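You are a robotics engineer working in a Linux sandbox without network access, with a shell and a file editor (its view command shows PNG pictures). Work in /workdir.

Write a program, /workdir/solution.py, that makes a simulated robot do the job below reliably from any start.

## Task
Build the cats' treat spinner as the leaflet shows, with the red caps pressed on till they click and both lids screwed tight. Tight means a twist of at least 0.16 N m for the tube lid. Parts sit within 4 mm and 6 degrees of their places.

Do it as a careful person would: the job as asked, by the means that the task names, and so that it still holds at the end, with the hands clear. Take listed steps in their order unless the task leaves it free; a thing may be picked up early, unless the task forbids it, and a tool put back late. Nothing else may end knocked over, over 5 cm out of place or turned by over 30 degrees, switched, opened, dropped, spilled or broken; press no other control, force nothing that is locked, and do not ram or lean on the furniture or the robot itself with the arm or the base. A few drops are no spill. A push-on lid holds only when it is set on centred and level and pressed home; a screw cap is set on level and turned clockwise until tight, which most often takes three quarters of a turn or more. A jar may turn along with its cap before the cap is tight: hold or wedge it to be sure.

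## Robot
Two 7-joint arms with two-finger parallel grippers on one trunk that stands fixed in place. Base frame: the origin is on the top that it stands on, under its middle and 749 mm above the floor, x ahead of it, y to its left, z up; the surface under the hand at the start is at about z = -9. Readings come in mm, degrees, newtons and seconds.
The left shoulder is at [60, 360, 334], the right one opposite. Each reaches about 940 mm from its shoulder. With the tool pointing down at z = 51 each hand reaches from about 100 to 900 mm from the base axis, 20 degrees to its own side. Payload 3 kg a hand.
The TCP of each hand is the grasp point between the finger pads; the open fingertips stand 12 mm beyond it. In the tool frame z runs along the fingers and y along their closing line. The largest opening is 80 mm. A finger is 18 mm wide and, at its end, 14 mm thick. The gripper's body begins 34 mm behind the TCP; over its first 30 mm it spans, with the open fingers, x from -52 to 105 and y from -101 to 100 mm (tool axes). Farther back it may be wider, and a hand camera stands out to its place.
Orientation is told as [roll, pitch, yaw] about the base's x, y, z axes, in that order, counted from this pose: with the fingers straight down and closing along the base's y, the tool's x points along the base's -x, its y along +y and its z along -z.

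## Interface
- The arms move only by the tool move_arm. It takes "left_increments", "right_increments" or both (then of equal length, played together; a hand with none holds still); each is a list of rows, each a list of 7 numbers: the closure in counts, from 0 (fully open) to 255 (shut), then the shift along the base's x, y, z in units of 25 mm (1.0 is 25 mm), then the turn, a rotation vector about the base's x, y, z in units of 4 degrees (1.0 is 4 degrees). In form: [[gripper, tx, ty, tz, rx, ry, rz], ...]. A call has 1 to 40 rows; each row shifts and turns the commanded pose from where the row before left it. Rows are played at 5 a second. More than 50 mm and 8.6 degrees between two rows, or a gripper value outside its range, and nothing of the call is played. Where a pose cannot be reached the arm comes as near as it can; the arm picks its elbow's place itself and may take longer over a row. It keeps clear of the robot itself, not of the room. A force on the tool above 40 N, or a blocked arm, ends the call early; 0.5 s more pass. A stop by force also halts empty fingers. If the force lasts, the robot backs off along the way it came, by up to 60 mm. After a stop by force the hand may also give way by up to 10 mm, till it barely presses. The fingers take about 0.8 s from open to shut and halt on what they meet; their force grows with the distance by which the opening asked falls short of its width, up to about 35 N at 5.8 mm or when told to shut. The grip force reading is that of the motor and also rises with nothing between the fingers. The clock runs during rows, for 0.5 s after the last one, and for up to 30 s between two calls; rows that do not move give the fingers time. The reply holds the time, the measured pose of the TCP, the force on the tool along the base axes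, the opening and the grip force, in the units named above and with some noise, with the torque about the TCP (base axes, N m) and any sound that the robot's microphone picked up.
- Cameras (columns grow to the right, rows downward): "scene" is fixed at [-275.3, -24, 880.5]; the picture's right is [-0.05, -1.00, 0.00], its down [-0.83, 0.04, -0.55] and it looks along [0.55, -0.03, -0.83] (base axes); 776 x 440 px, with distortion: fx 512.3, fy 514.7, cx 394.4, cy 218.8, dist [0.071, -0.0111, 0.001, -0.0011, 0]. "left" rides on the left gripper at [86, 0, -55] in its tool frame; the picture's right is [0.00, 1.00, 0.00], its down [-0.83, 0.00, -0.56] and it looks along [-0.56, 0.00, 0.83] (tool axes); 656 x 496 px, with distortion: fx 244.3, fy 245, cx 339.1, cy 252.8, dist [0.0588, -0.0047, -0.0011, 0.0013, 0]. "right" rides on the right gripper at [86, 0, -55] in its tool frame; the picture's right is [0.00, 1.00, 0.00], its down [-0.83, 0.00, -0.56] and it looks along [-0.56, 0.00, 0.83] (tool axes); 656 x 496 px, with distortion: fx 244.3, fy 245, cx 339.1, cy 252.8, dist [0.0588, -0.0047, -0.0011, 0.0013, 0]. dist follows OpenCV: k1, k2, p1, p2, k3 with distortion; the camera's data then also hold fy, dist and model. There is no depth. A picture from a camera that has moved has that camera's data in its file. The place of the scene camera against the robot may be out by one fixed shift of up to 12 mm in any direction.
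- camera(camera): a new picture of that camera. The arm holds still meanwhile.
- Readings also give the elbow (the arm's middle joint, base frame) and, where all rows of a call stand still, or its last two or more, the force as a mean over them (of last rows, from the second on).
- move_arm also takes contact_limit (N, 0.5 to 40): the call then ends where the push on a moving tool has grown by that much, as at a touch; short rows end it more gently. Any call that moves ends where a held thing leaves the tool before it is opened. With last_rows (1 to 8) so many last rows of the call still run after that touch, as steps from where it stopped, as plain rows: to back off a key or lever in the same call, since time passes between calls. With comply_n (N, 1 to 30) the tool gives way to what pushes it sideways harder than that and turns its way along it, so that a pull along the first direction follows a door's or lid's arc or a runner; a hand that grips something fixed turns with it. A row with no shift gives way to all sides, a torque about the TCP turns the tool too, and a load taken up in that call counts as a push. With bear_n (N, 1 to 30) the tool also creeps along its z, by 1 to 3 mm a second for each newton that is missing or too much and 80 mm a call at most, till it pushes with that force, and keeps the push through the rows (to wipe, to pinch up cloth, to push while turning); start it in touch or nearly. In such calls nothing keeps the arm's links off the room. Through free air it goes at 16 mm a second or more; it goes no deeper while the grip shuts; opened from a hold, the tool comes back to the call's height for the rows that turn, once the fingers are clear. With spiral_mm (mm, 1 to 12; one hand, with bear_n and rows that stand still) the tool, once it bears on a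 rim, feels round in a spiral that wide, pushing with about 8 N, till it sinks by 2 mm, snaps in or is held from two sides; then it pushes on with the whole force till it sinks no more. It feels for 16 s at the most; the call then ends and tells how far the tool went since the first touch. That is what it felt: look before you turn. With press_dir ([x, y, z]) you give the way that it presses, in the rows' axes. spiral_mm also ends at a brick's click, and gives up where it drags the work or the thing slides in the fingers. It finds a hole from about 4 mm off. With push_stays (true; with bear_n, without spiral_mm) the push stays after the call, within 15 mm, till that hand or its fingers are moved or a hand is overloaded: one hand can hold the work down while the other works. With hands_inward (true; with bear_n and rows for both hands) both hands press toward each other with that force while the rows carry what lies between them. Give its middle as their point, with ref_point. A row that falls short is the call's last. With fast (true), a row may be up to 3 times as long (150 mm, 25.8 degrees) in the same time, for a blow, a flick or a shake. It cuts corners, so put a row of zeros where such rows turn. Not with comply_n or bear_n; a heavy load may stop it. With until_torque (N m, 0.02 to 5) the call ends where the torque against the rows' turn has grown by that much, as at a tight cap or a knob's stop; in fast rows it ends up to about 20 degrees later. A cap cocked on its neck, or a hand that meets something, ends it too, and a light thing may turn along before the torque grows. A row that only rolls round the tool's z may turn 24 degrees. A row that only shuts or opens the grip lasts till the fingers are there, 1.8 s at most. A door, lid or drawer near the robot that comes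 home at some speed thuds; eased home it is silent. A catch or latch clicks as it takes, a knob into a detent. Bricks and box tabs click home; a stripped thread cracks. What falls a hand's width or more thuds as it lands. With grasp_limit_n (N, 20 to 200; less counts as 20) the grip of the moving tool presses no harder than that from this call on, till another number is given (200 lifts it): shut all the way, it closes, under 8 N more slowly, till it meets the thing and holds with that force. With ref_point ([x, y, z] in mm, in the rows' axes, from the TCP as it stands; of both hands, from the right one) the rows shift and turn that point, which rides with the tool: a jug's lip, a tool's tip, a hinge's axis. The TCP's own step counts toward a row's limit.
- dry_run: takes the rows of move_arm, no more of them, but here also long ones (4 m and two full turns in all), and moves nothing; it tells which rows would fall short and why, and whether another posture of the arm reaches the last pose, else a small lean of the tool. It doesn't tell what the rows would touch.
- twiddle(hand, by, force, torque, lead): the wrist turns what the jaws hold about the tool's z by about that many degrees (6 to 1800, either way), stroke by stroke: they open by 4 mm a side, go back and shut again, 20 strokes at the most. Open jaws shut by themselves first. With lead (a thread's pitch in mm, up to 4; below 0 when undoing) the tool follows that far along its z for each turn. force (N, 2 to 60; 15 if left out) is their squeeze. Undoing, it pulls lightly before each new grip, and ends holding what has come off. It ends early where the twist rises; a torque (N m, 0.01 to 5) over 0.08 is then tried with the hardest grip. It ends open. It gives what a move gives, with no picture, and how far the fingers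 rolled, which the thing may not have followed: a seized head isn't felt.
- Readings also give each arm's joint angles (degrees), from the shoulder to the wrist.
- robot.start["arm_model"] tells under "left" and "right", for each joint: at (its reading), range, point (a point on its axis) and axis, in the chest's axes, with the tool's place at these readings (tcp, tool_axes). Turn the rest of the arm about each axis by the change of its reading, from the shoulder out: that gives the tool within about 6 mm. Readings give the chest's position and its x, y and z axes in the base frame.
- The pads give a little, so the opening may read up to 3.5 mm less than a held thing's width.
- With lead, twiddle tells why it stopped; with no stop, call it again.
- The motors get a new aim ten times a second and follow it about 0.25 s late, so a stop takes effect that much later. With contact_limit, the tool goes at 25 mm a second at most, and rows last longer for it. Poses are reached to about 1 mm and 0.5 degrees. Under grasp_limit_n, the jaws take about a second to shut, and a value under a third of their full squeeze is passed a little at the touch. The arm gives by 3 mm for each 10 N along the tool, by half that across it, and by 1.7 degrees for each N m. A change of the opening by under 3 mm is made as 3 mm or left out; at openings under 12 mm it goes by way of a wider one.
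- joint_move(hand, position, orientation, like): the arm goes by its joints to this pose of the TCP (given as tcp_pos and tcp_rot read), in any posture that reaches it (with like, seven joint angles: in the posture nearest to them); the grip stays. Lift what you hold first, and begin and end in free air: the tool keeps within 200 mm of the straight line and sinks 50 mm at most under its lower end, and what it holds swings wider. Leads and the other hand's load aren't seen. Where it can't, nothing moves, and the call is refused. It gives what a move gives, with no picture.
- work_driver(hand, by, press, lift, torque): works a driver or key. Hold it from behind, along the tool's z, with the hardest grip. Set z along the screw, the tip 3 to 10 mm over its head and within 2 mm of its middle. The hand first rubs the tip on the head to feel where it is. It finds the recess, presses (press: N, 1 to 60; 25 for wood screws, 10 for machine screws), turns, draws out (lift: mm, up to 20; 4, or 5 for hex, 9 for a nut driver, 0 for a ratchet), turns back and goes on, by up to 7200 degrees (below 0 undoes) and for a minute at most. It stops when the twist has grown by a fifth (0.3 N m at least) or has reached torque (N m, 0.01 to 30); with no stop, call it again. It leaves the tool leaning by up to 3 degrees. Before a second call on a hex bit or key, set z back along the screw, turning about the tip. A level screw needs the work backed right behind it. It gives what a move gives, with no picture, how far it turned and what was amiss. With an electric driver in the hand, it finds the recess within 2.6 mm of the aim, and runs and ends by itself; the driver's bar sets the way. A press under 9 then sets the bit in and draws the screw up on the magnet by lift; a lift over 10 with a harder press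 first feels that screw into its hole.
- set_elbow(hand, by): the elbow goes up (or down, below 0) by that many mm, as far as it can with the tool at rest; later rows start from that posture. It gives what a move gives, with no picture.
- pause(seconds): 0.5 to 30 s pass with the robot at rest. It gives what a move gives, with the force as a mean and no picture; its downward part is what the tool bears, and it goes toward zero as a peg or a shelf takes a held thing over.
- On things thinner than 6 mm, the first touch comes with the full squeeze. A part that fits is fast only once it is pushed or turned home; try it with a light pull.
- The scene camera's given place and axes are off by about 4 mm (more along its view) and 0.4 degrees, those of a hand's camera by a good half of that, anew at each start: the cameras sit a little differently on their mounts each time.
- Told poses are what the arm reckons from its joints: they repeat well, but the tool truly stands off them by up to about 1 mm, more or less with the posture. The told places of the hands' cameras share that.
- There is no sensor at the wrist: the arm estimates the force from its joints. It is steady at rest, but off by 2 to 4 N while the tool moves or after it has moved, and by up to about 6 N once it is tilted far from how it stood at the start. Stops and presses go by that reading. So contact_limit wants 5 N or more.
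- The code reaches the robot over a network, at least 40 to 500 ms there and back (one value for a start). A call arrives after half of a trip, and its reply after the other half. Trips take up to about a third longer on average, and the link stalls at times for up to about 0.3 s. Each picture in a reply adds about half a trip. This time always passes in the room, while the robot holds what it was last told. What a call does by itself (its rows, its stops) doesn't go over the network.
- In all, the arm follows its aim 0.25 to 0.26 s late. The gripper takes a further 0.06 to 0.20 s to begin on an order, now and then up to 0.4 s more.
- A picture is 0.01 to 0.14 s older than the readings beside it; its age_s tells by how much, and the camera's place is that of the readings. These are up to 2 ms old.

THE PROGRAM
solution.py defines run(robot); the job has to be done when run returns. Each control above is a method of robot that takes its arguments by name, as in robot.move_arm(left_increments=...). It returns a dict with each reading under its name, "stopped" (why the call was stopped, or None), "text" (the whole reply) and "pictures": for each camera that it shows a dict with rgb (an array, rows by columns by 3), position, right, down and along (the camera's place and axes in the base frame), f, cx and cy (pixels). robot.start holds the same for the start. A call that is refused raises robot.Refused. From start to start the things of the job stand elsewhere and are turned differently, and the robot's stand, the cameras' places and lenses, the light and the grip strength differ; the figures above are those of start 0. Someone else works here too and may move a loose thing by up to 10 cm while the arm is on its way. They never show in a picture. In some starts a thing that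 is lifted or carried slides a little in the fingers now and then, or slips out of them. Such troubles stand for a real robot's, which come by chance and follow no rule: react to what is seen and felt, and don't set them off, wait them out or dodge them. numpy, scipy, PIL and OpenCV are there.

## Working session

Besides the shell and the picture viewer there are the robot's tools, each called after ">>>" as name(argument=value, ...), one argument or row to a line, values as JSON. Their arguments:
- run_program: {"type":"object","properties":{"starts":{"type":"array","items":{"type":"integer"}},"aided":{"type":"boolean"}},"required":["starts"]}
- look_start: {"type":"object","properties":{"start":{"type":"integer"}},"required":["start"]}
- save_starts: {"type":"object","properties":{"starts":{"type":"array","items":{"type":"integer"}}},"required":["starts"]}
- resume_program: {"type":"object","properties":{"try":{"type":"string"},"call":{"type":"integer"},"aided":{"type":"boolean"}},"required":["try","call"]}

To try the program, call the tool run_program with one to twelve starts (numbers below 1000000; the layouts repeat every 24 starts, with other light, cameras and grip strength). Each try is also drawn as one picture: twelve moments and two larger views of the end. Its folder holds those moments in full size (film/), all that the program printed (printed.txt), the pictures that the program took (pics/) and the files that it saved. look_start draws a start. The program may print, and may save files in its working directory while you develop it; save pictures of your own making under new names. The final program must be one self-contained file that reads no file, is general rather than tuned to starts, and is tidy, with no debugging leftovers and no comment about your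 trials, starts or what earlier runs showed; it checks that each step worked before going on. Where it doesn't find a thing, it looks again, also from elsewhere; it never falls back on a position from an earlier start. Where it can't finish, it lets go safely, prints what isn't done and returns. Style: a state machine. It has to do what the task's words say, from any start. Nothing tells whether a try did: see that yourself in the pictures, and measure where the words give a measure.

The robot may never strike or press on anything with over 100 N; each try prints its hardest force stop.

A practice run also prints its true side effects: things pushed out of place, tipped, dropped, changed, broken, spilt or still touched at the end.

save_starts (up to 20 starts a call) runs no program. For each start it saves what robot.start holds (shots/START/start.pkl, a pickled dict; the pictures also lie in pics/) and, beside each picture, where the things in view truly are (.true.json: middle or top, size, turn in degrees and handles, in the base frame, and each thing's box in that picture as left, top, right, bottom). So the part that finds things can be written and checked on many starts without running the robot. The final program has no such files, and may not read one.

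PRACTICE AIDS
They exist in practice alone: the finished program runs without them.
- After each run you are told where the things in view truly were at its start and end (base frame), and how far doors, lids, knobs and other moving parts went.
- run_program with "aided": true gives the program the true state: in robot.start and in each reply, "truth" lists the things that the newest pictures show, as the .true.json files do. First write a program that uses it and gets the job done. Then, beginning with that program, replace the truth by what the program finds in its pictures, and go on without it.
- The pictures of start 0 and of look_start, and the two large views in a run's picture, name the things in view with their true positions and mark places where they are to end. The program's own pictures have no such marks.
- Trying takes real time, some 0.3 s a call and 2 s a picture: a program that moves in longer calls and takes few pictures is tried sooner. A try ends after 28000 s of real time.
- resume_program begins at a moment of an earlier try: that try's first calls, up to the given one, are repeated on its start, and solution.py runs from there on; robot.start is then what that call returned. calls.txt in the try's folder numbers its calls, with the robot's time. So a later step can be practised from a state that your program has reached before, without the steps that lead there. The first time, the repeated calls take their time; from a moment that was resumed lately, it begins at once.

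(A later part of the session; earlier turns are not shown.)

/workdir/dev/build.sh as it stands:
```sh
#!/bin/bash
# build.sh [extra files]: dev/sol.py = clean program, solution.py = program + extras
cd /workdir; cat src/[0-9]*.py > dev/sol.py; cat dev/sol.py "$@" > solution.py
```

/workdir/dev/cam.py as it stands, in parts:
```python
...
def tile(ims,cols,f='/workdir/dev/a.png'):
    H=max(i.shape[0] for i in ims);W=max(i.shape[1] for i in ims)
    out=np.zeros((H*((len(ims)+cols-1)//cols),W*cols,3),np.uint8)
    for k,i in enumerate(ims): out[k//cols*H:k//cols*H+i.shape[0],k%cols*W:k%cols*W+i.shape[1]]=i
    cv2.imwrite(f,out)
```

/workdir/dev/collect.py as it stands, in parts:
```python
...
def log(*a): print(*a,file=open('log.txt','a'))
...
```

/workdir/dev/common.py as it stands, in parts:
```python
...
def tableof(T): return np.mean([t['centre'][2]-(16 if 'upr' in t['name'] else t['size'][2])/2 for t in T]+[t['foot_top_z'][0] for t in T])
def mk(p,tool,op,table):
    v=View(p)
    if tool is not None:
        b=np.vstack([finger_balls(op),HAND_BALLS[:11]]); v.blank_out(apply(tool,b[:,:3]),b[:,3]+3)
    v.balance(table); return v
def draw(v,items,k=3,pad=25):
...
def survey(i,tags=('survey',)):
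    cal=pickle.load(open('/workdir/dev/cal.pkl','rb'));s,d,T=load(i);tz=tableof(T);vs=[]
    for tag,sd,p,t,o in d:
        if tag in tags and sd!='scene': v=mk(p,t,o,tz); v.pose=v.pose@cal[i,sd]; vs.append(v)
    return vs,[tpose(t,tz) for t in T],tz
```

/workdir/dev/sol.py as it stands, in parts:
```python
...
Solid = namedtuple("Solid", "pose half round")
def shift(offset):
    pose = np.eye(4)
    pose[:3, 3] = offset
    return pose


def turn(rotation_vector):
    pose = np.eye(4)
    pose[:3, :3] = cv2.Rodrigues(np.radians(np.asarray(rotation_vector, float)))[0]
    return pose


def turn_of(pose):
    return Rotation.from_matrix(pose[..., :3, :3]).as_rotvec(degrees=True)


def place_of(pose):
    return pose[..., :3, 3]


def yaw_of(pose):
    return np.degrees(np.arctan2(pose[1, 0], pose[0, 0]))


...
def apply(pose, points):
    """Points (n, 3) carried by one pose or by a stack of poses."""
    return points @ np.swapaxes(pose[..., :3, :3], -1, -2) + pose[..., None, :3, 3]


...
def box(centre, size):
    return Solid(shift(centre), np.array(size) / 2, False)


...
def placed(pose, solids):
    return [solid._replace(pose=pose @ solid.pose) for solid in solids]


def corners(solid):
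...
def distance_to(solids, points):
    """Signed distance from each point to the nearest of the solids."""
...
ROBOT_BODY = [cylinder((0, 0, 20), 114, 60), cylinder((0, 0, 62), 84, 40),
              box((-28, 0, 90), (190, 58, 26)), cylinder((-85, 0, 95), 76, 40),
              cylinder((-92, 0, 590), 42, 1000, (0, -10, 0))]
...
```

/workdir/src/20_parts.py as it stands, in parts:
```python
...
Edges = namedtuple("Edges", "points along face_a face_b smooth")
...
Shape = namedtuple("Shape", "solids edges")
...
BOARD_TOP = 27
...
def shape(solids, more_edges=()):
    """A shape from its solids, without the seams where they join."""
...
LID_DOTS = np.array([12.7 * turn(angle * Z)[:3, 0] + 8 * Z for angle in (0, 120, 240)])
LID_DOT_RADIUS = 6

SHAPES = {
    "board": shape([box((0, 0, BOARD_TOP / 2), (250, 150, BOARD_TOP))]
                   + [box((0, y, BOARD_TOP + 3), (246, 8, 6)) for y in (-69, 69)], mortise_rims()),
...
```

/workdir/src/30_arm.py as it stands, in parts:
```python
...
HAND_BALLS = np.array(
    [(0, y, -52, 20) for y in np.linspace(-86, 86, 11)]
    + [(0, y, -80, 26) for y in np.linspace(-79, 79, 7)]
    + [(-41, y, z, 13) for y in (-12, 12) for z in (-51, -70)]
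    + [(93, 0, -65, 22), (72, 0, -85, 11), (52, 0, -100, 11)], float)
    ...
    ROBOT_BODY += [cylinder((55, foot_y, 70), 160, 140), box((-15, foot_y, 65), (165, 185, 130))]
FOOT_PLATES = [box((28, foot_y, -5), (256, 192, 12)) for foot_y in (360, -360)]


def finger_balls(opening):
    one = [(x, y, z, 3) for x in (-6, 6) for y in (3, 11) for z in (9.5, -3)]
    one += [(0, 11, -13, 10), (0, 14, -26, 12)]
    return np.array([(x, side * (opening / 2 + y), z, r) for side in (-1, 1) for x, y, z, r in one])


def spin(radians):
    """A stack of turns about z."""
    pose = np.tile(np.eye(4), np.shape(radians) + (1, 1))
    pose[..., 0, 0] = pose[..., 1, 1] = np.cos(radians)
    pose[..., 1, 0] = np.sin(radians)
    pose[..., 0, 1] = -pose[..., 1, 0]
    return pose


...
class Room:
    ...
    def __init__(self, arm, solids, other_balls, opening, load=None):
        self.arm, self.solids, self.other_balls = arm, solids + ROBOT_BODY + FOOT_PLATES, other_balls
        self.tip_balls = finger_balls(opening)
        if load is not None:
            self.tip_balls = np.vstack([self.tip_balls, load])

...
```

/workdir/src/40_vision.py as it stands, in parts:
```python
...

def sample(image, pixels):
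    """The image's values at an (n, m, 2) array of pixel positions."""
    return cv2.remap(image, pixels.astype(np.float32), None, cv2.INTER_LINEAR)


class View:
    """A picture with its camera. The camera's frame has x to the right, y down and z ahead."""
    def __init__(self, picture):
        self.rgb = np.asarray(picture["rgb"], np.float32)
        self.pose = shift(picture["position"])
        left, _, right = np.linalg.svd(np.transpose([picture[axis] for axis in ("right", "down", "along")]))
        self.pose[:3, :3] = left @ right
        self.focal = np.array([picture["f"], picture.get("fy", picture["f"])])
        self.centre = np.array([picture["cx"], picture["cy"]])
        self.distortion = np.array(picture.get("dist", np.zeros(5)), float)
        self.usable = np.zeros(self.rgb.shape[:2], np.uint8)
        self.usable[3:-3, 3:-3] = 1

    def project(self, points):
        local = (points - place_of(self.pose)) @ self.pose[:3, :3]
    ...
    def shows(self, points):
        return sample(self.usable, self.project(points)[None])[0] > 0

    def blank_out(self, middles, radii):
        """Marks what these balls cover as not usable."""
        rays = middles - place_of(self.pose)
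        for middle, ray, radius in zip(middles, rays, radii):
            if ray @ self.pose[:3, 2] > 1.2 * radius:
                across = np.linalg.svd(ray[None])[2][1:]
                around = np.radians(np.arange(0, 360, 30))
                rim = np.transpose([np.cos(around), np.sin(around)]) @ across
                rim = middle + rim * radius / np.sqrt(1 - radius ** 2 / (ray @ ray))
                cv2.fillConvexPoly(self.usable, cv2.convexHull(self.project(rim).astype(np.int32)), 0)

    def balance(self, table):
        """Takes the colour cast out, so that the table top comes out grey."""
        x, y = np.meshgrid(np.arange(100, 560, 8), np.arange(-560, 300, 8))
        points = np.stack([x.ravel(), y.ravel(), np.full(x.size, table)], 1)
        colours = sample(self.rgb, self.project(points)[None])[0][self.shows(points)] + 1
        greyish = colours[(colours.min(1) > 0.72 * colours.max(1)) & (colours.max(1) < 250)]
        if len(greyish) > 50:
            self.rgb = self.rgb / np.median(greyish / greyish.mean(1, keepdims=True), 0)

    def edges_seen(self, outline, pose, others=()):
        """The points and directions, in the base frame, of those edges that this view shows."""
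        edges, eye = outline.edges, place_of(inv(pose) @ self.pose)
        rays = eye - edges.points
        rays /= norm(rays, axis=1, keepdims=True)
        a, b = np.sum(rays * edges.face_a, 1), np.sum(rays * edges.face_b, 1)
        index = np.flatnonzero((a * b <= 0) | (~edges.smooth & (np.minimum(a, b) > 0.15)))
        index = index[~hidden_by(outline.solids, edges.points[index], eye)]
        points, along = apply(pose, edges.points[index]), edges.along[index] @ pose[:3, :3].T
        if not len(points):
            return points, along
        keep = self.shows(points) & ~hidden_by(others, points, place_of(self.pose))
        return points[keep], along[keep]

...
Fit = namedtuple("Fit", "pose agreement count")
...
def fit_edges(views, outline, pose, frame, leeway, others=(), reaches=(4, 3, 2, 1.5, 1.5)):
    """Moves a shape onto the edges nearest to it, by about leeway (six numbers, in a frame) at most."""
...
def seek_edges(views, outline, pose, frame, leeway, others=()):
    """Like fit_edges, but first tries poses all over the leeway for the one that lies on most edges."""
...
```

View /workdir/dev/a.png

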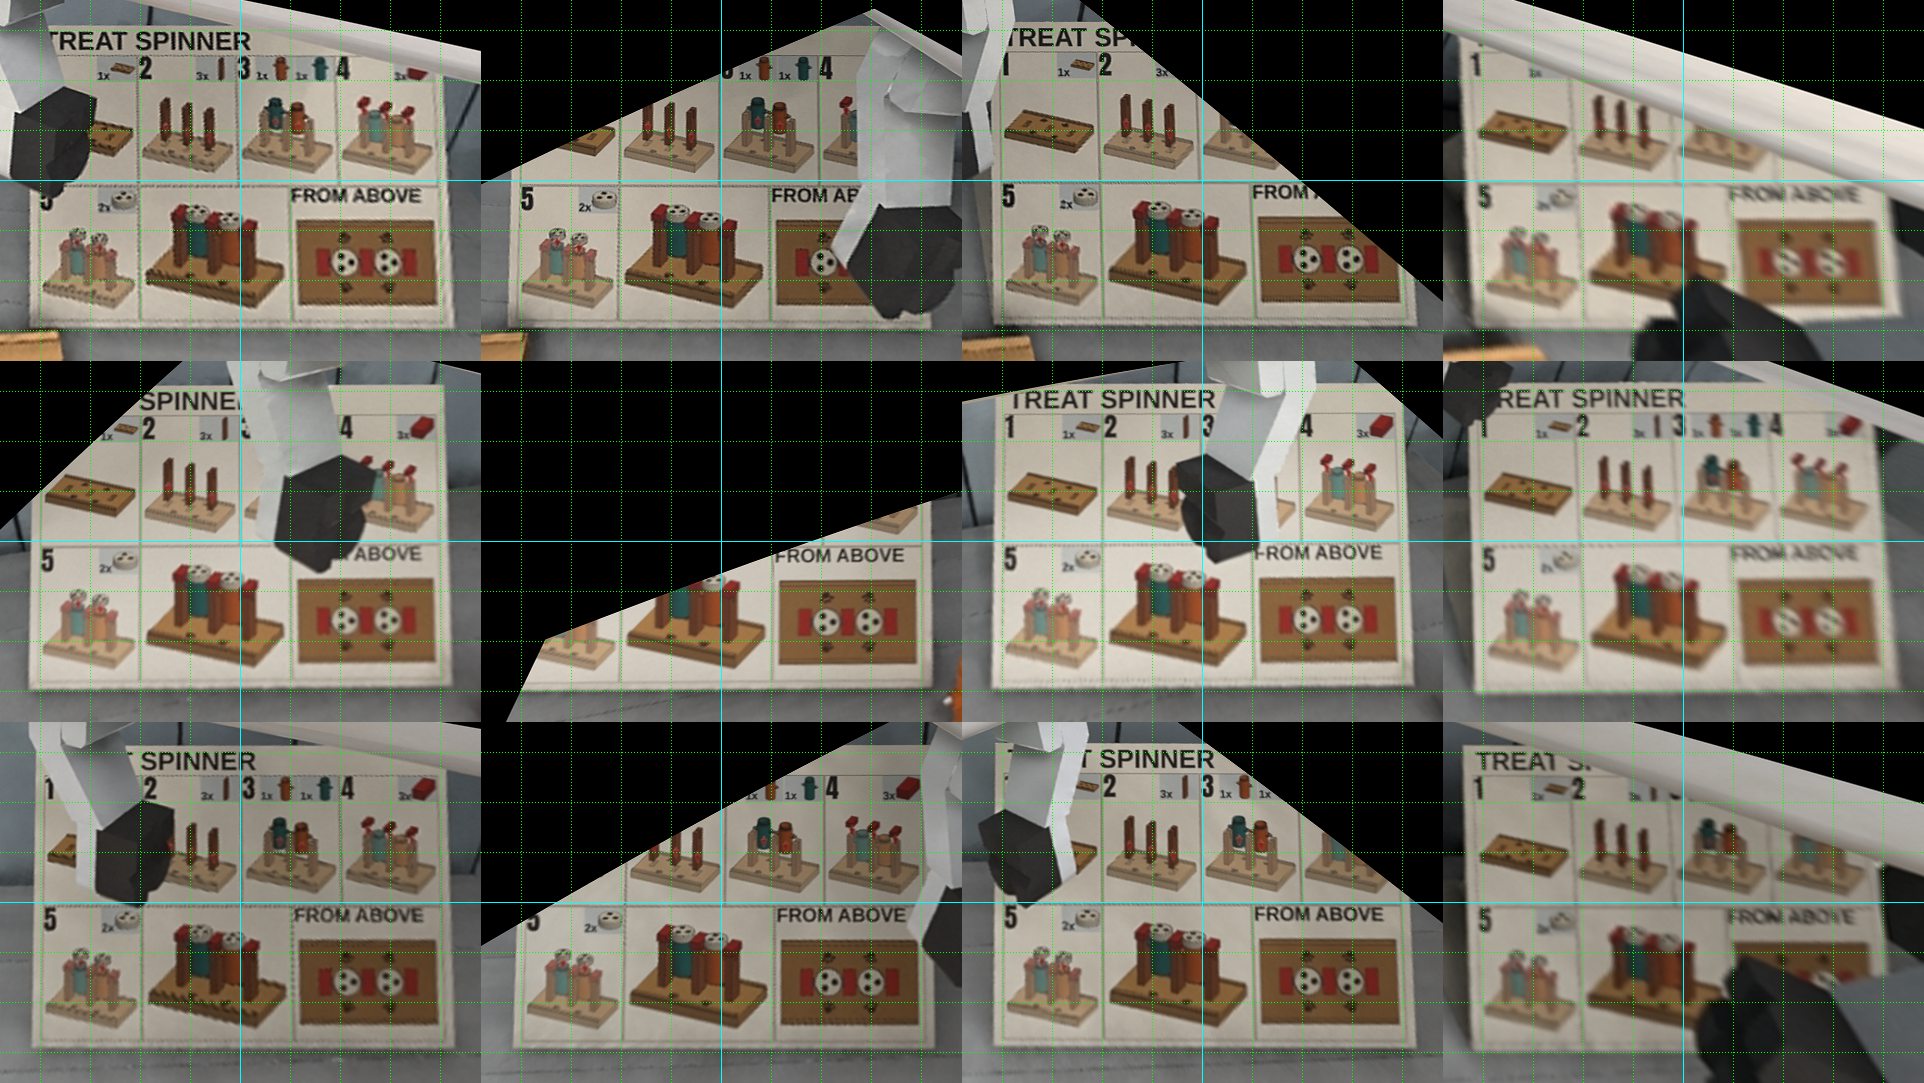

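```bash
cd /workdir && python - <<'EOF'
p='src/40_vision.py';s=open(p).read()
a=s.index("    def balance(self, table):");b=s.index("    def edges_seen")
s=s[:a]+'''    def balance(self, table_points):
        """Takes the colour cast out, so that the table top comes out grey."""
        colours = sample(self.rgb, self.project(table_points)[None])[0][self.shows(table_points)] + 1
        greyish = colours[(colours.min(1) > 0.72 * colours.max(1)) & (colours.max(1) < 250)]
        if len(greyish) > 30:
            self.rgb = self.rgb / np.median(greyish / greyish.mean(1, keepdims=True), 0)

    def mask(self, colour):
        """Where the picture has that colour; white is told by the brightness."""
        if colour not in self.masks:
            smooth = cv2.GaussianBlur(self.rgb, (0, 0), 1.5 if colour in ("warm", "cool") else 0.6)
            hue, saturation, value = cv2.split(cv2.cvtColor(smooth, cv2.COLOR_RGB2HSV))
            if colour == "white":
                self.masks[colour] = np.log(smooth[..., 0] + 20) - 5 - saturation * (value > 60)
            else:
                low, high, least = COLOURS[colour]
                self.masks[colour] = np.float32(((hue - low) % 360 < high - low) & (saturation > least))
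        return self.masks[colour]

'''+s[b:]
s=s.replace("        self.usable[3:-3, 3:-3] = 1\n","        self.usable[3:-3, 3:-3] = 1\n        self.masks = {}\n")
s=s.replace('''

def sample(image''','''
# The range of hue and the least saturation.
COLOURS = {"pale wood": (27.5, 42, 0.33), "orange": (12, 27.5, 0.4), "red": (-20, 12, 0.42),
           "teal": (155, 192, 0.3), "warm": (-20, 70, 0.05), "cool": (130, 250, 0.06)}


def sample(image''',1)
open(p,'w').write(s)
p='src/20_parts.py';s=open(p).read()
s=s.replace('''SHAPES = {
''','''LEAFLET_SHEET = Solid(turn(63 * X) @ shift(148 * Y), np.array([210, 148, 1]), False)

SHAPES = {
    "leaflet": shape([LEAFLET_SHEET]),
''')
open(p,'w').write(s)
EOF
cat > src/50_finding.py <<'EOF'
# ---------------------------------------------------------------- finding things on the table

# How each thing lies on the table, from the spot under its middle.
LIES = {"board": [np.eye(4)], "leaflet": [np.eye(4)],
        "upright": [shift(8 * Z) @ turn(90 * Y)],
        "tube": [shift(47.5 * Z)],
        "cap": [shift(8.5 * Z)],
        "lid": [shift(8 * Z)]}


def grid(low, high, cell, height=0):
    x, y = np.meshgrid(*(np.arange(a, b + cell / 2, cell) for a, b in zip(low, high)), indexing="ij")
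    return np.stack([x, y, np.full(x.shape, height)], -1)


def pattern(kind, lie):
    """Points that should show a thing's colour, and points that should not."""
    if kind == "leaflet":
        points = grid((-235, -160), (235, 175), 10).reshape(-1, 3)
        points = points[np.isin(points[:, 1], (-160, -130, -10, 130, 170))]
        inside = np.all(np.abs(points) < LEAFLET_SHEET.half, 1)
        return apply(LEAFLET_SHEET.pose, points[inside]), apply(LEAFLET_SHEET.pose, points[~inside])
    solids = placed(lie, SHAPES[kind].solids)
    extent = np.vstack([corners(solid) for solid in solids]).max(0)
    top = BOARD_TOP if kind == "board" else extent[2]
    points = np.vstack([grid(-extent[:2] - 10, extent[:2] + 10, 1.5, height).reshape(-1, 3)
                        for height in np.arange(round(top) - 1, 0, -40)])
    distance = distance_to(solids, points)
    inside, outside = distance < 0, (distance > 3) & (distance < 10)
    if kind == "lid" and lie[2, 2] > 0:
        dotted = norm(points[:, None, :2] - LID_DOTS[:, :2], axis=2).min(1) < LID_DOT_RADIUS
        return points[inside & ~dotted], np.vstack([points[dotted], points[outside][::7]])
    return points[inside], points[outside]


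class TopView:
    """Maps of an area from above, at any height, as the mean of what several views show there."""

    def __init__(self, views, table, low, high, cell):
        self.views, self.cell, self.spots, self.layers = views, cell, grid(low, high, cell, table), {}

    def layer(self, colour, height):
        if (colour, height) not in self.layers:
            total, count = 0, 0.05
            for view in self.views:
                pixels = view.project(self.spots + height * Z)
                usable = np.float32(sample(view.usable, pixels))
                total, count = total + usable * sample(view.mask(colour), pixels), count + usable
            self.layers[colour, height] = total / count
        return self.layers[colour, height]

    def match(self, colour, inside, outside, yaw):
        """For each spot, how much more of the colour the one set of points shows than the other."""
        points = apply(turn(yaw * Z), np.vstack([inside, outside]))
        weights = np.repeat([1 / len(inside), -1 / len(outside)], [len(inside), len(outside)])
        cells, heights = np.rint(points[:, :2] / self.cell).astype(int), np.rint(points[:, 2])
        reach, score = np.abs(cells).max(0), 0
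        for height in np.unique(heights):
            kernel = np.zeros(2 * reach + 1, np.float32)
            np.add.at(kernel, tuple((cells + reach)[heights == height].T), weights[heights == height])
            score += cv2.filter2D(self.layer(colour, height), -1, kernel, borderType=cv2.BORDER_CONSTANT)
        return score

    def candidates(self, kind, colour, lie, count):
        """The best matching poses of a thing in that lie, with their scores."""
        inside, outside = pattern(kind, lie)
        yaws = {"leaflet": range(-150, -10, 4), "board": range(0, 180, 4), "lid": range(0, 120, 15),
                "upright": range(0, 360, 9)}.get(kind, range(0, 180, 15))
        best, best_yaw = np.zeros(self.spots.shape[:2]), np.zeros(self.spots.shape[:2])
        for yaw in yaws:
            score = self.match(colour, inside, outside, yaw)
            best_yaw[score > best] = yaw
            best = np.maximum(best, score)
        for _ in range(count):
            cell = np.unravel_index(np.argmax(best), best.shape)
            if best[cell] < 0.25:
                break
            yield best[cell], shift(self.spots[cell]) @ turn(best_yaw[cell] * Z) @ lie
            best[norm(self.spots - self.spots[cell], axis=2) < (40 if kind == "upright" else 26)] = 0

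    def wall(self, bearings):
        """The bearing and distance of the line where the table gives way to a wall, and how clearly."""
        spots, cool = self.spots.reshape(-1, 3), self.layer("cool", 0).ravel()
        seen = np.any([sample(view.usable, view.project(self.spots)) for view in self.views], 0).ravel()
        found = []
        for bearing in bearings:
            strips = (spots[seen] @ turn(bearing * Z)[:3, 0] / 5).clip(0).astype(int)
            share = (np.convolve(np.bincount(strips, cool[seen], 300), np.ones(10), "valid")
                     / (np.convolve(np.bincount(strips, None, 300), np.ones(10), "valid") + 200))
            rise = share[80:] - share[70:-10]
            found.append((rise.max(), bearing, 5 * (80 + rise.argmax())))
        return max(found)


def settle(views, kind, pose, others):
    """Fits a thing that lies on the table near this pose, in the views that show most of it."""
    outline = SHAPES[kind]
    shown = [len(view.edges_seen(outline, pose, others)[0]) / norm(place_of(view.pose) - place_of(pose))
             for view in views]
    views = [views[index] for index in np.argsort(shown)[-3:]]
    fit = seek_edges(views, outline, pose, shift(place_of(pose)), (6, 6, 0.7, 0.1, 0.1, 9), others)
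    if kind == "tube":
        pose = max((fit_edges(views, PINS, fit.pose @ turn(angle * Z), fit.pose, (0.1,) * 5 + (8,), others, (2, 1))
                    for angle in range(0, 180, 12)), key=lambda pins: pins.agreement).pose
        fit = fit_edges(views, outline, pose, shift(place_of(pose)), (2, 2, 0.7, 0.1, 0.1, 4), others)
    return fit


EOF
cat >> src/20_parts.py <<'EOF'
EOF
python - <<'EOF'
p='/workdir/src/20_parts.py';s=open(p).read().rstrip('\n')
s+='''
ON_PINS = np.abs(SHAPES["tube"].edges.points[:, 0]) > 23
PINS = Shape(SHAPES["tube"].solids, Edges(*(column[ON_PINS] for column in SHAPES["tube"].edges)))


'''
open(p,'w').write(s)
p='/workdir/dev/common.py';s=open(p).read()
s=s.replace("v.balance(table)","v.balance(grid((100,-560),(560,300),8,table).reshape(-1,3))");open(p,'w').write(s)
EOF
dev/build.sh dev/collect.py; cd dev; cat > t10.py <<'EOF'
from common import *
for i in map(int,sys.argv[1:]):
    vs,P,tz=survey(i);t0=time.time()
    co=TopView(vs,-5,(-300,-1200),(1000,700),6); fi=TopView(vs,tz,(-200,-950),(900,700),2.5)
    w=co.wall(range(-30,75)); print(i,'wall',np.array(w),np.array(co.wall([w[1]-90])),'board yaw',round(yaw_of(P[0][1])-w[1]))
    for k,c,n,tv in (('leaflet','warm',1,co),('board','pale wood',1,co),('tube','teal',2,fi),('tube','orange',3,fi),('upright','orange',5,fi),('cap','red',5,fi),('lid','white',4,fi)):
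        out=[]
        for sc,p in tv.candidates(k,c,LIES[k][0],n):
            f=settle(vs,k,p,ROBOT_BODY) if tv is fi else Fit(p,0,0)
            q=min([q for kk,q in P if kk==k],key=lambda q:norm(place_of(q)-place_of(p))); e=norm((place_of(q)-place_of(f.pose))[:2]); m={'upright':360,'lid':120}.get(k,180)
            out.append('%.2f/%.2f '%(sc,f.agreement)+('(%.1f %d)'%(e,(turn_of(f.pose@inv(q))[2]+m/2)%m-m/2) if e<20 or k=='leaflet' else 'X'))
        print('  ',k,*out)
    print('  t',time.time()-t0)
EOF
python t10.py 0 1 3 4 6 7 10
```

```text
0 wall [  0.58  39.   600.  ] [  0.49 -51.   905.  ] board yaw 2
   leaflet 0.83/0.00 (99.9 -2)
   board 0.80/0.00 (5.0 -1)
   tube 0.54/0.71 (1.1 0)
   tube 0.51/0.84 (0.4 0) 0.40/0.50 X 0.38/0.21 X
   upright 0.87/0.87 (1.3 0) 0.84/0.86 (1.9 0) 0.77/0.74 (1.5 0) 0.67/0.43 X 0.60/0.28 X
   cap 0.86/0.73 (2.5 1) 0.84/0.73 (1.7 0) 0.81/0.72 (2.1 0) 0.31/0.40 X 0.29/0.42 X
   lid 0.52/0.94 (0.8 0) 0.49/0.85 (0.9 0)
  t 6.984534978866577
1 wall [  0.49  16.   805.  ] [  0.54 -74.   915.  ] board yaw -85
   leaflet 0.83/0.00 (95.7 -2)
   board 0.80/0.00 (1.4 1)
   tube 0.53/0.68 (1.8 -1)
   tube 0.54/0.69 (1.3 2) 0.41/0.23 X 0.41/0.26 X
   upright 0.84/0.83 (1.9 0) 0.78/0.79 (0.9 0) 0.78/0.99 (1.1 0) 0.58/0.32 X 0.54/0.35 X
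   cap 0.94/0.69 (1.2 -1) 0.89/0.75 (1.6 0) 0.80/0.62 (0.4 1) 0.32/0.32 (18.7 -2) 0.31/0.85 (0.9 1)
   lid 0.51/0.75 (2.1 0) 0.49/0.73 (2.8 0)
  t 6.713022708892822
3 wall [  0.61  44.   605.  ] [   0.17  -46.   1020.  ] board yaw -93
   leaflet 0.75/0.00 (99.1 -1)
   board 0.84/0.00 (2.0 1)
   tube 0.47/0.78 (0.8 0)
   tube 0.55/0.76 (0.8 0) 0.45/0.39 X 0.40/0.37 X
   upright 0.86/0.94 (2.1 0) 0.83/0.89 (1.7 0) 0.81/0.70 (1.2 0) 0.57/0.49 X 0.57/0.44 X
   cap 0.93/0.80 (2.2 1) 0.88/0.86 (1.7 0) 0.86/0.76 (1.0 0) 0.30/0.35 X 0.28/0.55 (9.6 0)
   lid 0.56/0.88 (1.2 0) 0.55/0.90 (1.0 0)
  t 6.526159763336182
4 wall [  0.45  42.   590.  ] [  0.33 -48.   995.  ] board yaw -92
   leaflet 0.89/0.00 (95.8 -1)
   board 0.80/0.00 (4.2 -2)
   tube 0.50/0.69 (0.6 0)
   tube 0.55/0.72 (0.9 0) 0.45/0.35 X 0.44/0.25 X
   upright 0.88/0.81 (0.6 0) 0.88/0.91 (0.5 0) 0.85/0.83 (0.6 0) 0.62/0.23 X 0.61/0.25 X
   cap 0.91/0.82 (0.6 3) 0.91/0.76 (0.8 0) 0.87/0.86 (0.7 0) 0.37/0.52 (10.9 2) 0.29/0.29 X
   lid 0.49/0.93 (0.9 0) 0.45/0.86 (0.7 0)
  t 6.76519513130188
6 wall [  0.55  31.   685.  ] [   0.15  -59.   1135.  ] board yaw 93
   leaflet 0.79/0.00 (96.0 -1)
   board 0.89/0.00 (4.1 0)
   tube 0.60/0.58 (1.0 -44)
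   tube 0.62/0.28 X 0.57/0.68 (0.3 0) 0.48/0.37 X
   upright 0.85/0.96 (0.7 0) 0.83/0.85 (0.6 0) 0.83/0.77 (1.0 0) 0.70/0.37 X 0.58/0.29 X
   cap 0.93/0.82 (1.6 0) 0.90/0.88 (1.4 -2) 0.81/0.82 (2.2 0) 0.32/0.36 X 0.31/0.50 (10.5 0)
   lid 0.48/0.88 (0.5 -1) 0.47/0.82 (0.7 1) 0.26/0.00 X
  t 6.503887891769409
7 wall [  0.56  32.   670.  ] [   0.13  -58.   1340.  ] board yaw -184
   leaflet 0.79/0.00 (98.3 -2)
   board 0.74/0.00 (2.2 0)
   tube 0.54/0.73 (1.0 0) 0.28/0.42 X
   tube 0.61/0.42 X 0.55/0.71 (2.0 0) 0.52/0.46 X
   upright 0.81/0.99 (0.6 0) 0.81/0.76 (0.9 0) 0.78/0.72 (0.8 0) 0.72/0.56 X 0.58/0.29 X
   cap 0.92/0.79 (1.1 0) 0.85/0.83 (1.2 1) 0.85/0.76 (1.6 0) 0.32/0.35 X 0.30/0.39 (15.4 2)
   lid 0.55/0.86 (2.0 0) 0.52/0.87 (0.9 0)
  t 7.07634162902832
10 wall [  0.46  31.   650.  ] [  0.54 -59.   865.  ] board yaw 2
   leaflet 0.89/0.00 (99.8 1)
   board 0.86/0.00 (5.1 -1)
   tube 0.52/0.74 (0.2 0) 0.29/0.33 X
   tube 0.57/0.76 (0.5 0) 0.43/0.16 X 0.39/0.22 X
   upright 0.85/0.76 (1.6 0) 0.81/0.88 (0.3 0) 0.81/0.98 (0.9 0) 0.62/0.31 X 0.57/0.31 X
   cap 0.88/0.78 (0.8 1) 0.85/0.95 (0.9 0) 0.83/0.77 (1.7 0) 0.30/0.40 (11.2 0) 0.28/0.37 X
   lid 0.59/0.92 (1.2 0) 0.54/0.81 (0.4 0)
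  t 7.29798436164856
```

```bash
cd /workdir; ls runs/007_start1 runs/007_start1/film pics start0/pics; python - <<'EOF'
import cv2
im=cv2.imread('runs/007_start1/film.png');print(im.shape);cv2.imwrite('dev/a.png',im[im.shape[0]*55//100:])
EOF
```

```text
pics:

runs/007_start1:
a.pkl
calls.txt
film
film.png
j0.pkl
j1.pkl
j2.pkl
log.txt
pics
printed.txt
solution.py

runs/007_start1/film:
00_0s.png
01_24s.png
02_44s.png
03_67s.png
04_92s.png
05_119s.png
06_143s.png
07_180s.png
08_227s.png
09_291s.png
10_342s.png
11_457s.png

start0/pics:
000_left.json
000_left.png
000_right.json
000_right.png
000_scene.json
000_scene.png
(1000, 1280, 3)
```

View /workdir/dev/a.png

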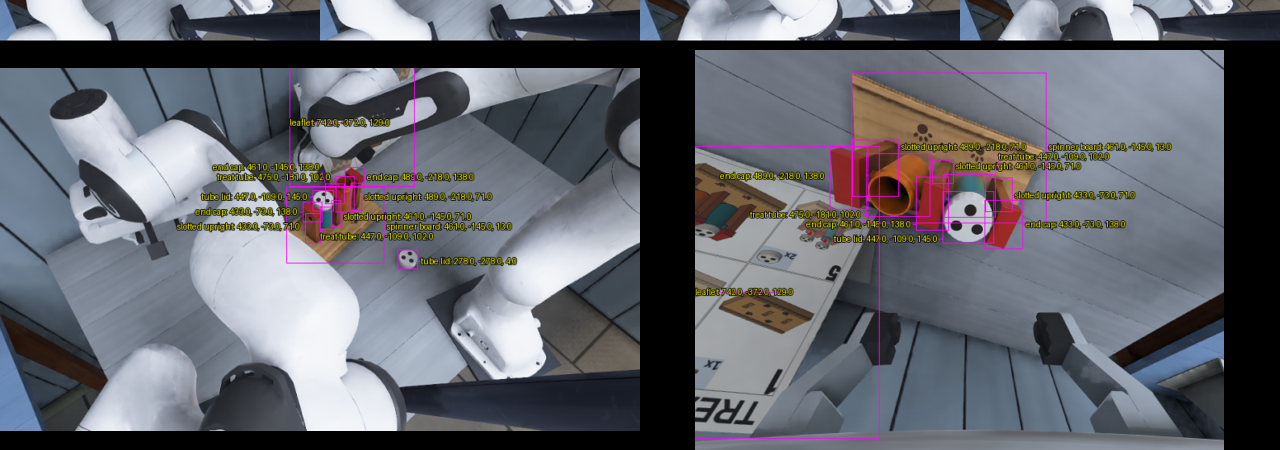

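```bash
cd /workdir; cut -c1-170 runs/007_start1/log.txt | grep -n -i -E "snap|twid|roll|stroke|went|stop" | head -30; echo; cut -c1-150 runs/007_start1/log.txt | sed -n '8,30p'; echo ...; cut -c1-150 runs/007_start1/log.txt | tail -62 | grep -v -E "^left_|chest|elbow"
```

```text
12:in 245.4 [490.3, -219.2, 145.3] [0.0, -0.2, -68.7] F [-1.5, 1.5, 21.1] M [0.46, -0.18, 0.24] o 46.2 ['heard: snap']
22:spiral 291.3 [461.0, -144.3, 145.0] [0.2, -0.5, -68.7] F [0.9, 0.1, 2.0] M [0.19, 0.03, -0.04] o 46.2 ['the left tool went since the first touch: [-0.8, 3.1, -9.0]', 'hea
33:spiral 340.3 [432.2, -76.1, 144.7] [1.4, -0.3, -68.5] F [-2.8, -0.3, 0.9] M [0.37, -0.05, -0.07] o 46.2 ['the left tool went since the first touch: [-4.5, -3.2, -8.5]', '
51:twiddle 436.1 [446.3, -108.8, 160.2] [-0.3, -0.4, 54.5] F [0.7, -1.8, 0.5] M [0.15, 0.0, 0.09] o 73.9 ['fingers rolled: 453.0', 'strokes: 5', 'stopped: the twist at the w
53:twiddle 451.0 [446.7, -108.9, 161.1] [-0.5, -0.5, 38.5] F [1.6, -1.1, -0.9] M [-0.04, 0.07, -0.12] o 73.9 ['fingers rolled: 8.0', 'strokes: 2', 'stopped: the twist at the

in 238.3 [489.3, -217.7, 146.7] [-0.1, -0.1, -68.7] F [0.8, 0.7, 2.9] M [0.04, -0.28, 0.36] o 46.2 []
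in 240.1 [489.8, -218.2, 146.5] [-0.1, -0.2, -68.7] F [0.8, 0.8, 7.6] M [0.13, -0.26, 0.37] o 46.2 []
in 241.8 [490.1, -218.3, 146.4] [-0.1, -0.4, -68.7] F [-0.5, 0.3, 12.8] M [0.07, -0.33, 0.32] o 46.2 []
in 243.6 [490.5, -219.1, 146.1] [0.0, -0.5, -68.7] F [-0.5, 0.6, 17.5] M [0.08, -0.29, 0.32] o 46.2 []
in 245.4 [490.3, -219.2, 145.3] [0.0, -0.2, -68.7] F [-1.5, 1.5, 21.1] M [0.46, -0.18, 0.24] o 46.2 ['heard: snap']
grip 247.7 [490.2, -218.1, 145.5] [-0.2, 0.4, -68.6] F [0.1, -0.7, 0.7] M [0.21, -0.32, -0.16] o 62.2 []
    cap [([489.0, -218.0, 138.0], -69.0, 0), ([393.0, 309.0, 5.0], 15.0, 0), ([331.0, 311.0, 5.0], 119.0, 0)]
    board [([461.0, -145.0, 13.0], -69.0, 0)]
grip 256.9 [392.0, 308.6, 211.3] [-0.2, -0.2, 14.9] F [-1.3, 0.2, -0.2] M [0.07, -0.47, 0.07] o 62.2 []
grip 263.3 [392.7, 309.0, 12.1] [-0.1, 0.1, 14.9] F [0.8, -0.5, 1.7] M [0.26, -0.27, 0.15] o 46.2 []
hover 273.5 [461.5, -146.8, 157.0] [0.2, 0.2, -69.1] F [0.2, -1.3, -2.5] M [0.38, -0.29, -0.05] o 46.2 []
in 275.9 [461.7, -146.8, 154.0] [0.2, 0.2, -69.1] F [0.8, -1.8, -1.5] M [0.39, -0.26, 0.06] o 46.2 []
in 277.7 [462.1, -147.5, 154.0] [0.1, 0.1, -69.1] F [-0.2, -1.4, 4.0] M [0.33, -0.19, 0.01] o 46.2 []
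in 279.4 [462.0, -147.6, 153.9] [0.1, 0.1, -69.1] F [0.2, -1.0, 10.5] M [0.37, -0.04, -0.09] o 46.2 []
spiral 291.3 [461.0, -144.3, 145.0] [0.2, -0.5, -68.7] F [0.9, 0.1, 2.0] M [0.19, 0.03, -0.04] o 46.2 ['the left tool went since the first touch: [-0.
grip 292.9 [460.9, -144.3, 145.0] [0.2, -0.5, -68.7] F [2.1, -0.4, -0.4] M [0.09, -0.12, -0.05] o 62.2 []
    cap [([489.0, -218.0, 138.0], -69.0, 0), ([461.0, -145.0, 138.0], -69.0, 0), ([331.0, 311.0, 5.0], 119.0, 0)]
    board [([461.0, -145.0, 13.0], -69.0, 0)]
grip 300.9 [331.2, 310.1, 210.6] [0.1, -0.1, -61.0] F [2.2, -1.9, 0.0] M [0.2, -0.07, -0.04] o 62.2 []
grip 307.5 [331.4, 311.2, 11.6] [-0.2, -0.3, -61.1] F [0.1, -0.4, 0.2] M [0.19, -0.35, -0.02] o 45.9 []
hover 317.9 [435.5, -71.1, 157.1] [0.3, -0.1, -68.9] F [-1.3, -0.6, -1.8] M [0.07, -0.52, -0.09] o 45.9 []
in 320.4 [436.0, -71.5, 154.0] [0.3, -0.1, -69.0] F [-2.0, -0.3, -2.0] M [0.08, -0.55, -0.09] o 45.9 []
in 322.2 [436.1, -72.1, 153.2] [-0.2, -0.1, -69.0] F [-2.5, 0.4, 5.3] M [0.15, -0.35, -0.2] o 45.9 []
...
joint_move 211.3 [300.0, -600.3, 350.2] [-0.1, 0.0, -45.0] F [1.2, 0.1, -1.2] M [0.09, 0.24, 0.2] o 70.0 []
grip 216.1 [583.9, 181.8, 212.0] [-0.1, 0.1, -64.9] F [-0.6, -1.9, 0.0] M [0.38, -0.29, -0.39] o 61.9 []
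grip 222.3 [585.0, 181.9, 12.3] [0.1, -0.1, -64.9] F [0.1, -0.5, 0.5] M [0.27, -0.16, 0.13] o 46.2 []
hover 230.6 [489.6, -217.6, 157.0] [-0.2, -0.1, -68.7] F [0.1, 0.4, 0.8] M [0.07, -0.31, 0.09] o 46.2 []
in 233.0 [489.6, -217.7, 154.1] [-0.2, -0.1, -68.7] F [-1.0, -0.1, 0.6] M [0.03, -0.39, 0.12] o 46.2 []
in 234.8 [489.1, -217.2, 150.6] [-0.2, -0.1, -68.7] F [-0.4, -0.1, 0.3] M [-0.08, -0.32, 0.12] o 46.2 []
in 236.5 [489.1, -217.3, 148.4] [-0.2, -0.1, -68.7] F [0.5, 0.1, 0.5] M [0.09, -0.2, 0.27] o 46.2 []
in 238.3 [489.3, -217.7, 146.7] [-0.1, -0.1, -68.7] F [0.8, 0.7, 2.9] M [0.04, -0.28, 0.36] o 46.2 []
in 240.1 [489.8, -218.2, 146.5] [-0.1, -0.2, -68.7] F [0.8, 0.8, 7.6] M [0.13, -0.26, 0.37] o 46.2 []
in 241.8 [490.1, -218.3, 146.4] [-0.1, -0.4, -68.7] F [-0.5, 0.3, 12.8] M [0.07, -0.33, 0.32] o 46.2 []
in 243.6 [490.5, -219.1, 146.1] [0.0, -0.5, -68.7] F [-0.5, 0.6, 17.5] M [0.08, -0.29, 0.32] o 46.2 []
in 245.4 [490.3, -219.2, 145.3] [0.0, -0.2, -68.7] F [-1.5, 1.5, 21.1] M [0.46, -0.18, 0.24] o 46.2 ['heard: snap']
grip 247.7 [490.2, -218.1, 145.5] [-0.2, 0.4, -68.6] F [0.1, -0.7, 0.7] M [0.21, -0.32, -0.16] o 62.2 []
    cap [([489.0, -218.0, 138.0], -69.0, 0), ([393.0, 309.0, 5.0], 15.0, 0), ([331.0, 311.0, 5.0], 119.0, 0)]
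    board [([461.0, -145.0, 13.0], -69.0, 0)]
grip 256.9 [392.0, 308.6, 211.3] [-0.2, -0.2, 14.9] F [-1.3, 0.2, -0.2] M [0.07, -0.47, 0.07] o 62.2 []
grip 263.3 [392.7, 309.0, 12.1] [-0.1, 0.1, 14.9] F [0.8, -0.5, 1.7] M [0.26, -0.27, 0.15] o 46.2 []
hover 273.5 [461.5, -146.8, 157.0] [0.2, 0.2, -69.1] F [0.2, -1.3, -2.5] M [0.38, -0.29, -0.05] o 46.2 []
in 275.9 [461.7, -146.8, 154.0] [0.2, 0.2, -69.1] F [0.8, -1.8, -1.5] M [0.39, -0.26, 0.06] o 46.2 []
in 277.7 [462.1, -147.5, 154.0] [0.1, 0.1, -69.1] F [-0.2, -1.4, 4.0] M [0.33, -0.19, 0.01] o 46.2 []
in 279.4 [462.0, -147.6, 153.9] [0.1, 0.1, -69.1] F [0.2, -1.0, 10.5] M [0.37, -0.04, -0.09] o 46.2 []
spiral 291.3 [461.0, -144.3, 145.0] [0.2, -0.5, -68.7] F [0.9, 0.1, 2.0] M [0.19, 0.03, -0.04] o 46.2 ['the left tool went since the first touch: [-0.
grip 292.9 [460.9, -144.3, 145.0] [0.2, -0.5, -68.7] F [2.1, -0.4, -0.4] M [0.09, -0.12, -0.05] o 62.2 []
    cap [([489.0, -218.0, 138.0], -69.0, 0), ([461.0, -145.0, 138.0], -69.0, 0), ([331.0, 311.0, 5.0], 119.0, 0)]
    board [([461.0, -145.0, 13.0], -69.0, 0)]
grip 300.9 [331.2, 310.1, 210.6] [0.1, -0.1, -61.0] F [2.2, -1.9, 0.0] M [0.2, -0.07, -0.04] o 62.2 []
grip 307.5 [331.4, 311.2, 11.6] [-0.2, -0.3, -61.1] F [0.1, -0.4, 0.2] M [0.19, -0.35, -0.02] o 45.9 []
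hover 317.9 [435.5, -71.1, 157.1] [0.3, -0.1, -68.9] F [-1.3, -0.6, -1.8] M [0.07, -0.52, -0.09] o 45.9 []
in 320.4 [436.0, -71.5, 154.0] [0.3, -0.1, -69.0] F [-2.0, -0.3, -2.0] M [0.08, -0.55, -0.09] o 45.9 []
in 322.2 [436.1, -72.1, 153.2] [-0.2, -0.1, -69.0] F [-2.5, 0.4, 5.3] M [0.15, -0.35, -0.2] o 45.9 []
in 324.0 [435.9, -72.2, 153.1] [-0.3, -0.1, -69.0] F [-2.2, 0.4, 9.9] M [0.11, -0.26, -0.19] o 45.9 []
in 325.8 [436.5, -72.6, 153.0] [-0.6, -0.1, -69.0] F [-3.0, 1.3, 18.2] M [-0.17, 0.1, -0.25] o 45.9 []
spiral 340.3 [432.2, -76.1, 144.7] [1.4, -0.3, -68.5] F [-2.8, -0.3, 0.9] M [0.37, -0.05, -0.07] o 46.2 ['the left tool went since the first touch: [-
grip 341.6 [433.0, -76.1, 144.5] [1.7, -0.7, -68.5] F [-1.2, -1.5, -1.0] M [0.44, -0.34, -0.04] o 62.2 []
    cap [([489.0, -217.0, 138.0], -69.0, 0), ([461.0, -145.0, 138.0], -69.0, 0), ([433.0, -73.0, 138.0], 111.0, 0)]
    board [([461.0, -145.0, 13.0], -69.0, 0)]
grip 357.8 [555.6, -411.0, 15.3] [0.0, -0.1, 20.9] F [-1.1, -0.4, 1.6] M [0.01, -0.26, 0.13] o 49.0 []
hover 365.9 [446.9, -109.1, 172.1] [0.2, 0.2, 21.3] F [-0.7, -0.8, 2.4] M [-0.06, -0.18, 0.15] o 49.0 []
in 368.3 [446.8, -109.3, 169.6] [0.2, 0.2, 21.3] F [0.4, -1.3, 1.4] M [0.01, -0.05, 0.23] o 49.0 []
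in 370.0 [446.7, -109.1, 167.4] [0.2, 0.2, 21.3] F [1.0, -1.9, 1.8] M [0.03, -0.04, 0.2] o 49.0 []
in 371.8 [446.9, -109.1, 165.8] [0.2, 0.2, 21.3] F [0.4, -2.5, 3.2] M [0.14, -0.06, 0.17] o 49.0 []
in 373.5 [446.7, -109.2, 163.7] [0.2, 0.2, 21.3] F [0.7, -1.5, 2.1] M [0.01, -0.03, 0.14] o 49.0 []
in 375.3 [446.7, -109.1, 161.1] [0.2, 0.2, 21.3] F [1.7, -1.3, 2.4] M [-0.07, 0.07, 0.18] o 49.0 []
in 377.0 [446.9, -109.0, 160.9] [0.1, 0.2, 21.3] F [0.5, -0.6, 6.1] M [-0.22, 0.06, 0.16] o 49.0 []
    tube [([447.0, -109.0, 102.0], -68.0, 0), ([475.0, -181.0, 102.0], 111.0, 0), ([448.0, -109.0, 150.0], 28.0, 0), ([278.0, -278.0, 4.0], -171.0, 0)
turn 379.7 [447.7, -108.7, 160.6] [0.1, 0.2, -8.7] F [-0.9, -2.0, 5.6] M [0.09, -0.08, 0.09] o 49.0 []
turn 381.7 [447.5, -108.7, 160.4] [0.1, 0.1, -38.6] F [0.4, -1.1, 4.4] M [0.0, 0.01, 0.2] o 49.0 []
turn 383.7 [447.4, -109.1, 160.2] [0.2, 0.2, -68.7] F [0.2, -0.2, 3.8] M [-0.16, -0.08, 0.12] o 49.0 []
turn 385.3 [446.8, -109.0, 160.1] [0.3, 0.3, -85.5] F [0.2, -1.8, 3.9] M [0.03, -0.12, 0.16] o 49.0 ['right hand out of reach, approached as far as th
    tube [([448.0, -109.0, 102.0], -72.0, 0), ([475.0, -181.0, 102.0], 112.0, 0), ([447.0, -110.0, 149.0], -79.0, 1), ([278.0, -278.0, 4.0], -171.0, 0
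twiddle 436.1 [446.3, -108.8, 160.2] [-0.3, -0.4, 54.5] F [0.7, -1.8, 0.5] M [0.15, 0.0, 0.09] o 73.9 ['fingers rolled: 453.0', 'strokes: 5', 'stopped
    tube [([447.0, -109.0, 102.0], -69.0, 1), ([475.0, -181.0, 102.0], 112.0, 2), ([447.0, -109.0, 145.0], -152.0, 1), ([278.0, -278.0, 4.0], -171.0, 
twiddle 451.0 [446.7, -108.9, 161.1] [-0.5, -0.5, 38.5] F [1.6, -1.1, -0.9] M [-0.04, 0.07, -0.12] o 73.9 ['fingers rolled: 8.0', 'strokes: 2', 'stopp
    tube [([447.0, -109.0, 102.0], -69.0, 0), ([475.0, -181.0, 102.0], 112.0, 0), ([447.0, -109.0, 145.0], -152.0, 0), ([278.0, -278.0, 4.0], -171.0, 
grip 453.1 [446.7, -108.9, 161.1] [-0.5, -0.5, 38.5] F [1.6, -1.0, -0.9] M [-0.04, 0.05, -0.12] o 70.0 []
    tube [([447.0, -109.0, 102.0], -69.0, 0), ([475.0, -181.0, 102.0], 112.0, 0), ([447.0, -109.0, 145.0], -152.0, 0), ([278.0, -278.0, 4.0], -171.0, 
    board [([461.0, -145.0, 13.0], -69.0, 0)]
```

```bash
cd /workdir && python - <<'EOF'
p='src/40_vision.py';s=open(p).read()
a=s.index("    def blank_out(");b=s.index("    def balance")
s=s[:a]+'''    def blank_out(self, solids):
        """Marks what these solids cover as not usable."""
        for solid in solids:
            hull = cv2.convexHull(np.rint(self.project(corners(solid))).astype(np.int32))
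            cv2.fillConvexPoly(self.usable, hull, 0)
            cv2.polylines(self.usable, [hull], True, 0, 3)

'''+s[b:]
open(p,'w').write(s)
p='src/30_arm.py';s=open(p).read()
s=s.replace('''FOOT_PLATES = [box((28, foot_y, -5), (256, 192, 12)) for foot_y in (360, -360)]
''','').replace(" + FOOT_PLATES","")
s=s.replace('''for y in (3, 11) for z in (9.5, -3)]
    one += [(0, 11, -13, 10), (0, 14, -26, 12)]''','''for y in (3, 11.5) for z in (9, -3)]
    one += [(0, 12, -13, 10), (0, 16, -26, 12)]''')
s=s.replace('''def spin(radians):''','''def hand_in_view(opening):
    """The parts of the hand that its own camera sees, in the tool frame."""
    one = [(7.3, 2, (17.5, 14.6, 15)), (15, -10, (21, 14, 9)), (19.5, -25, (21, 15, 22))]
    return ([box((0, side * (opening / 2 + y), z), size) for side in (-1, 1) for y, z, size in one]
            + [box((0, y, -65), (40, 44, 60)) for y in range(-84, 85, 42)])


def spin(radians):''')
open(p,'w').write(s)
p='src/50_finding.py';s=open(p).read()
a=s.index("    def wall(");b=s.index("def settle")
s=s[:a]+'''    def wall(self):
        """Bearing and distance of the line where the table gives way to the darker, bluish wall."""
        seen = np.any([sample(view.usable, view.project(self.spots)) for view in self.views], 0)
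        seen &= self.layer("warm", 0) < 0.1

        def rise(colour, strips, width):
            total, count = (np.convolve(np.bincount(strips, weights, 400), np.ones(width))
                            for weights in (self.layer(colour, 0)[seen], None))
            mean, enough = total / (count + 1e-6), np.tanh(count / width / 60)
            return ((np.roll(mean, -width) - mean) * np.roll(enough, -width) * enough)[70:220]

        lines = []
        for bearing in range(-30, 75):
            strips = (self.spots[seen] @ turn(bearing * Z)[:3, 0] / 5).clip(0).astype(int)
            score = rise("cool", strips, 10) - 2 * rise("white", strips, 2)
            lines.append((score.max(), bearing, 5 * (71 + score.argmax())))
        return max(lines)[1:] if max(lines)[0] > 0.25 else None


'''+s[b:]
open(p,'w').write(s)
p='dev/common.py';s=open(p).read()
s=s.replace("b=np.vstack([finger_balls(op),HAND_BALLS[:11]]); v.blank_out(apply(tool,b[:,:3]),b[:,3]+3)","v.blank_out(placed(tool,hand_in_view(op)))")
s=s.replace("def mk(p,tool,op,table):\n    v=View(p)","def mk(p,tool,op,table,C=np.eye(4)):\n    v=View(p);v.pose=v.pose@C").replace("v=mk(p,t,o,tz); v.pose=v.pose@cal[i,sd]","v=mk(p,t,o,tz,cal[i,sd])");open(p,'w').write(s)
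EOF
dev/build.sh dev/collect.py; cd dev; cat > t9.py <<'EOF'
from common import *
ims=[]
for i in range(13):
    vs,P,tz=survey(i); co=TopView(vs,tz,(-300,-1200),(1000,700),6); w=co.wall(); print(i,w)
    im=np.dstack([(co.layer('white',0)*200+150)]*3);im[...,0]+=80*co.layer('cool',0); im[(np.abs(co.spots@turn(w[0]*Z)[:3,0]-w[1])<3)&(co.spots[...,1]%60<12)]=(0,0,255)
    ims.append(im[::-1,::-1].clip(0,255).astype(np.uint8))
ims.append((vs[0].rgb*(.5+.5*vs[0].usable[...,None]))[280:,100:417,::-1].clip(0,255).astype(np.uint8))
tile(ims,5)
EOF
python t9.py
```

```text
0 (39, np.int64(600))
1 (13, np.int64(800))
2 (32, np.int64(645))
3 (44, np.int64(600))
4 (42, np.int64(590))
5 (35, np.int64(645))
6 (30, np.int64(685))
7 (32, np.int64(665))
8 (33, np.int64(650))
9 (14, np.int64(745))
10 (31, np.int64(655))
11 (39, np.int64(635))
12 (9, np.int64(790))
```

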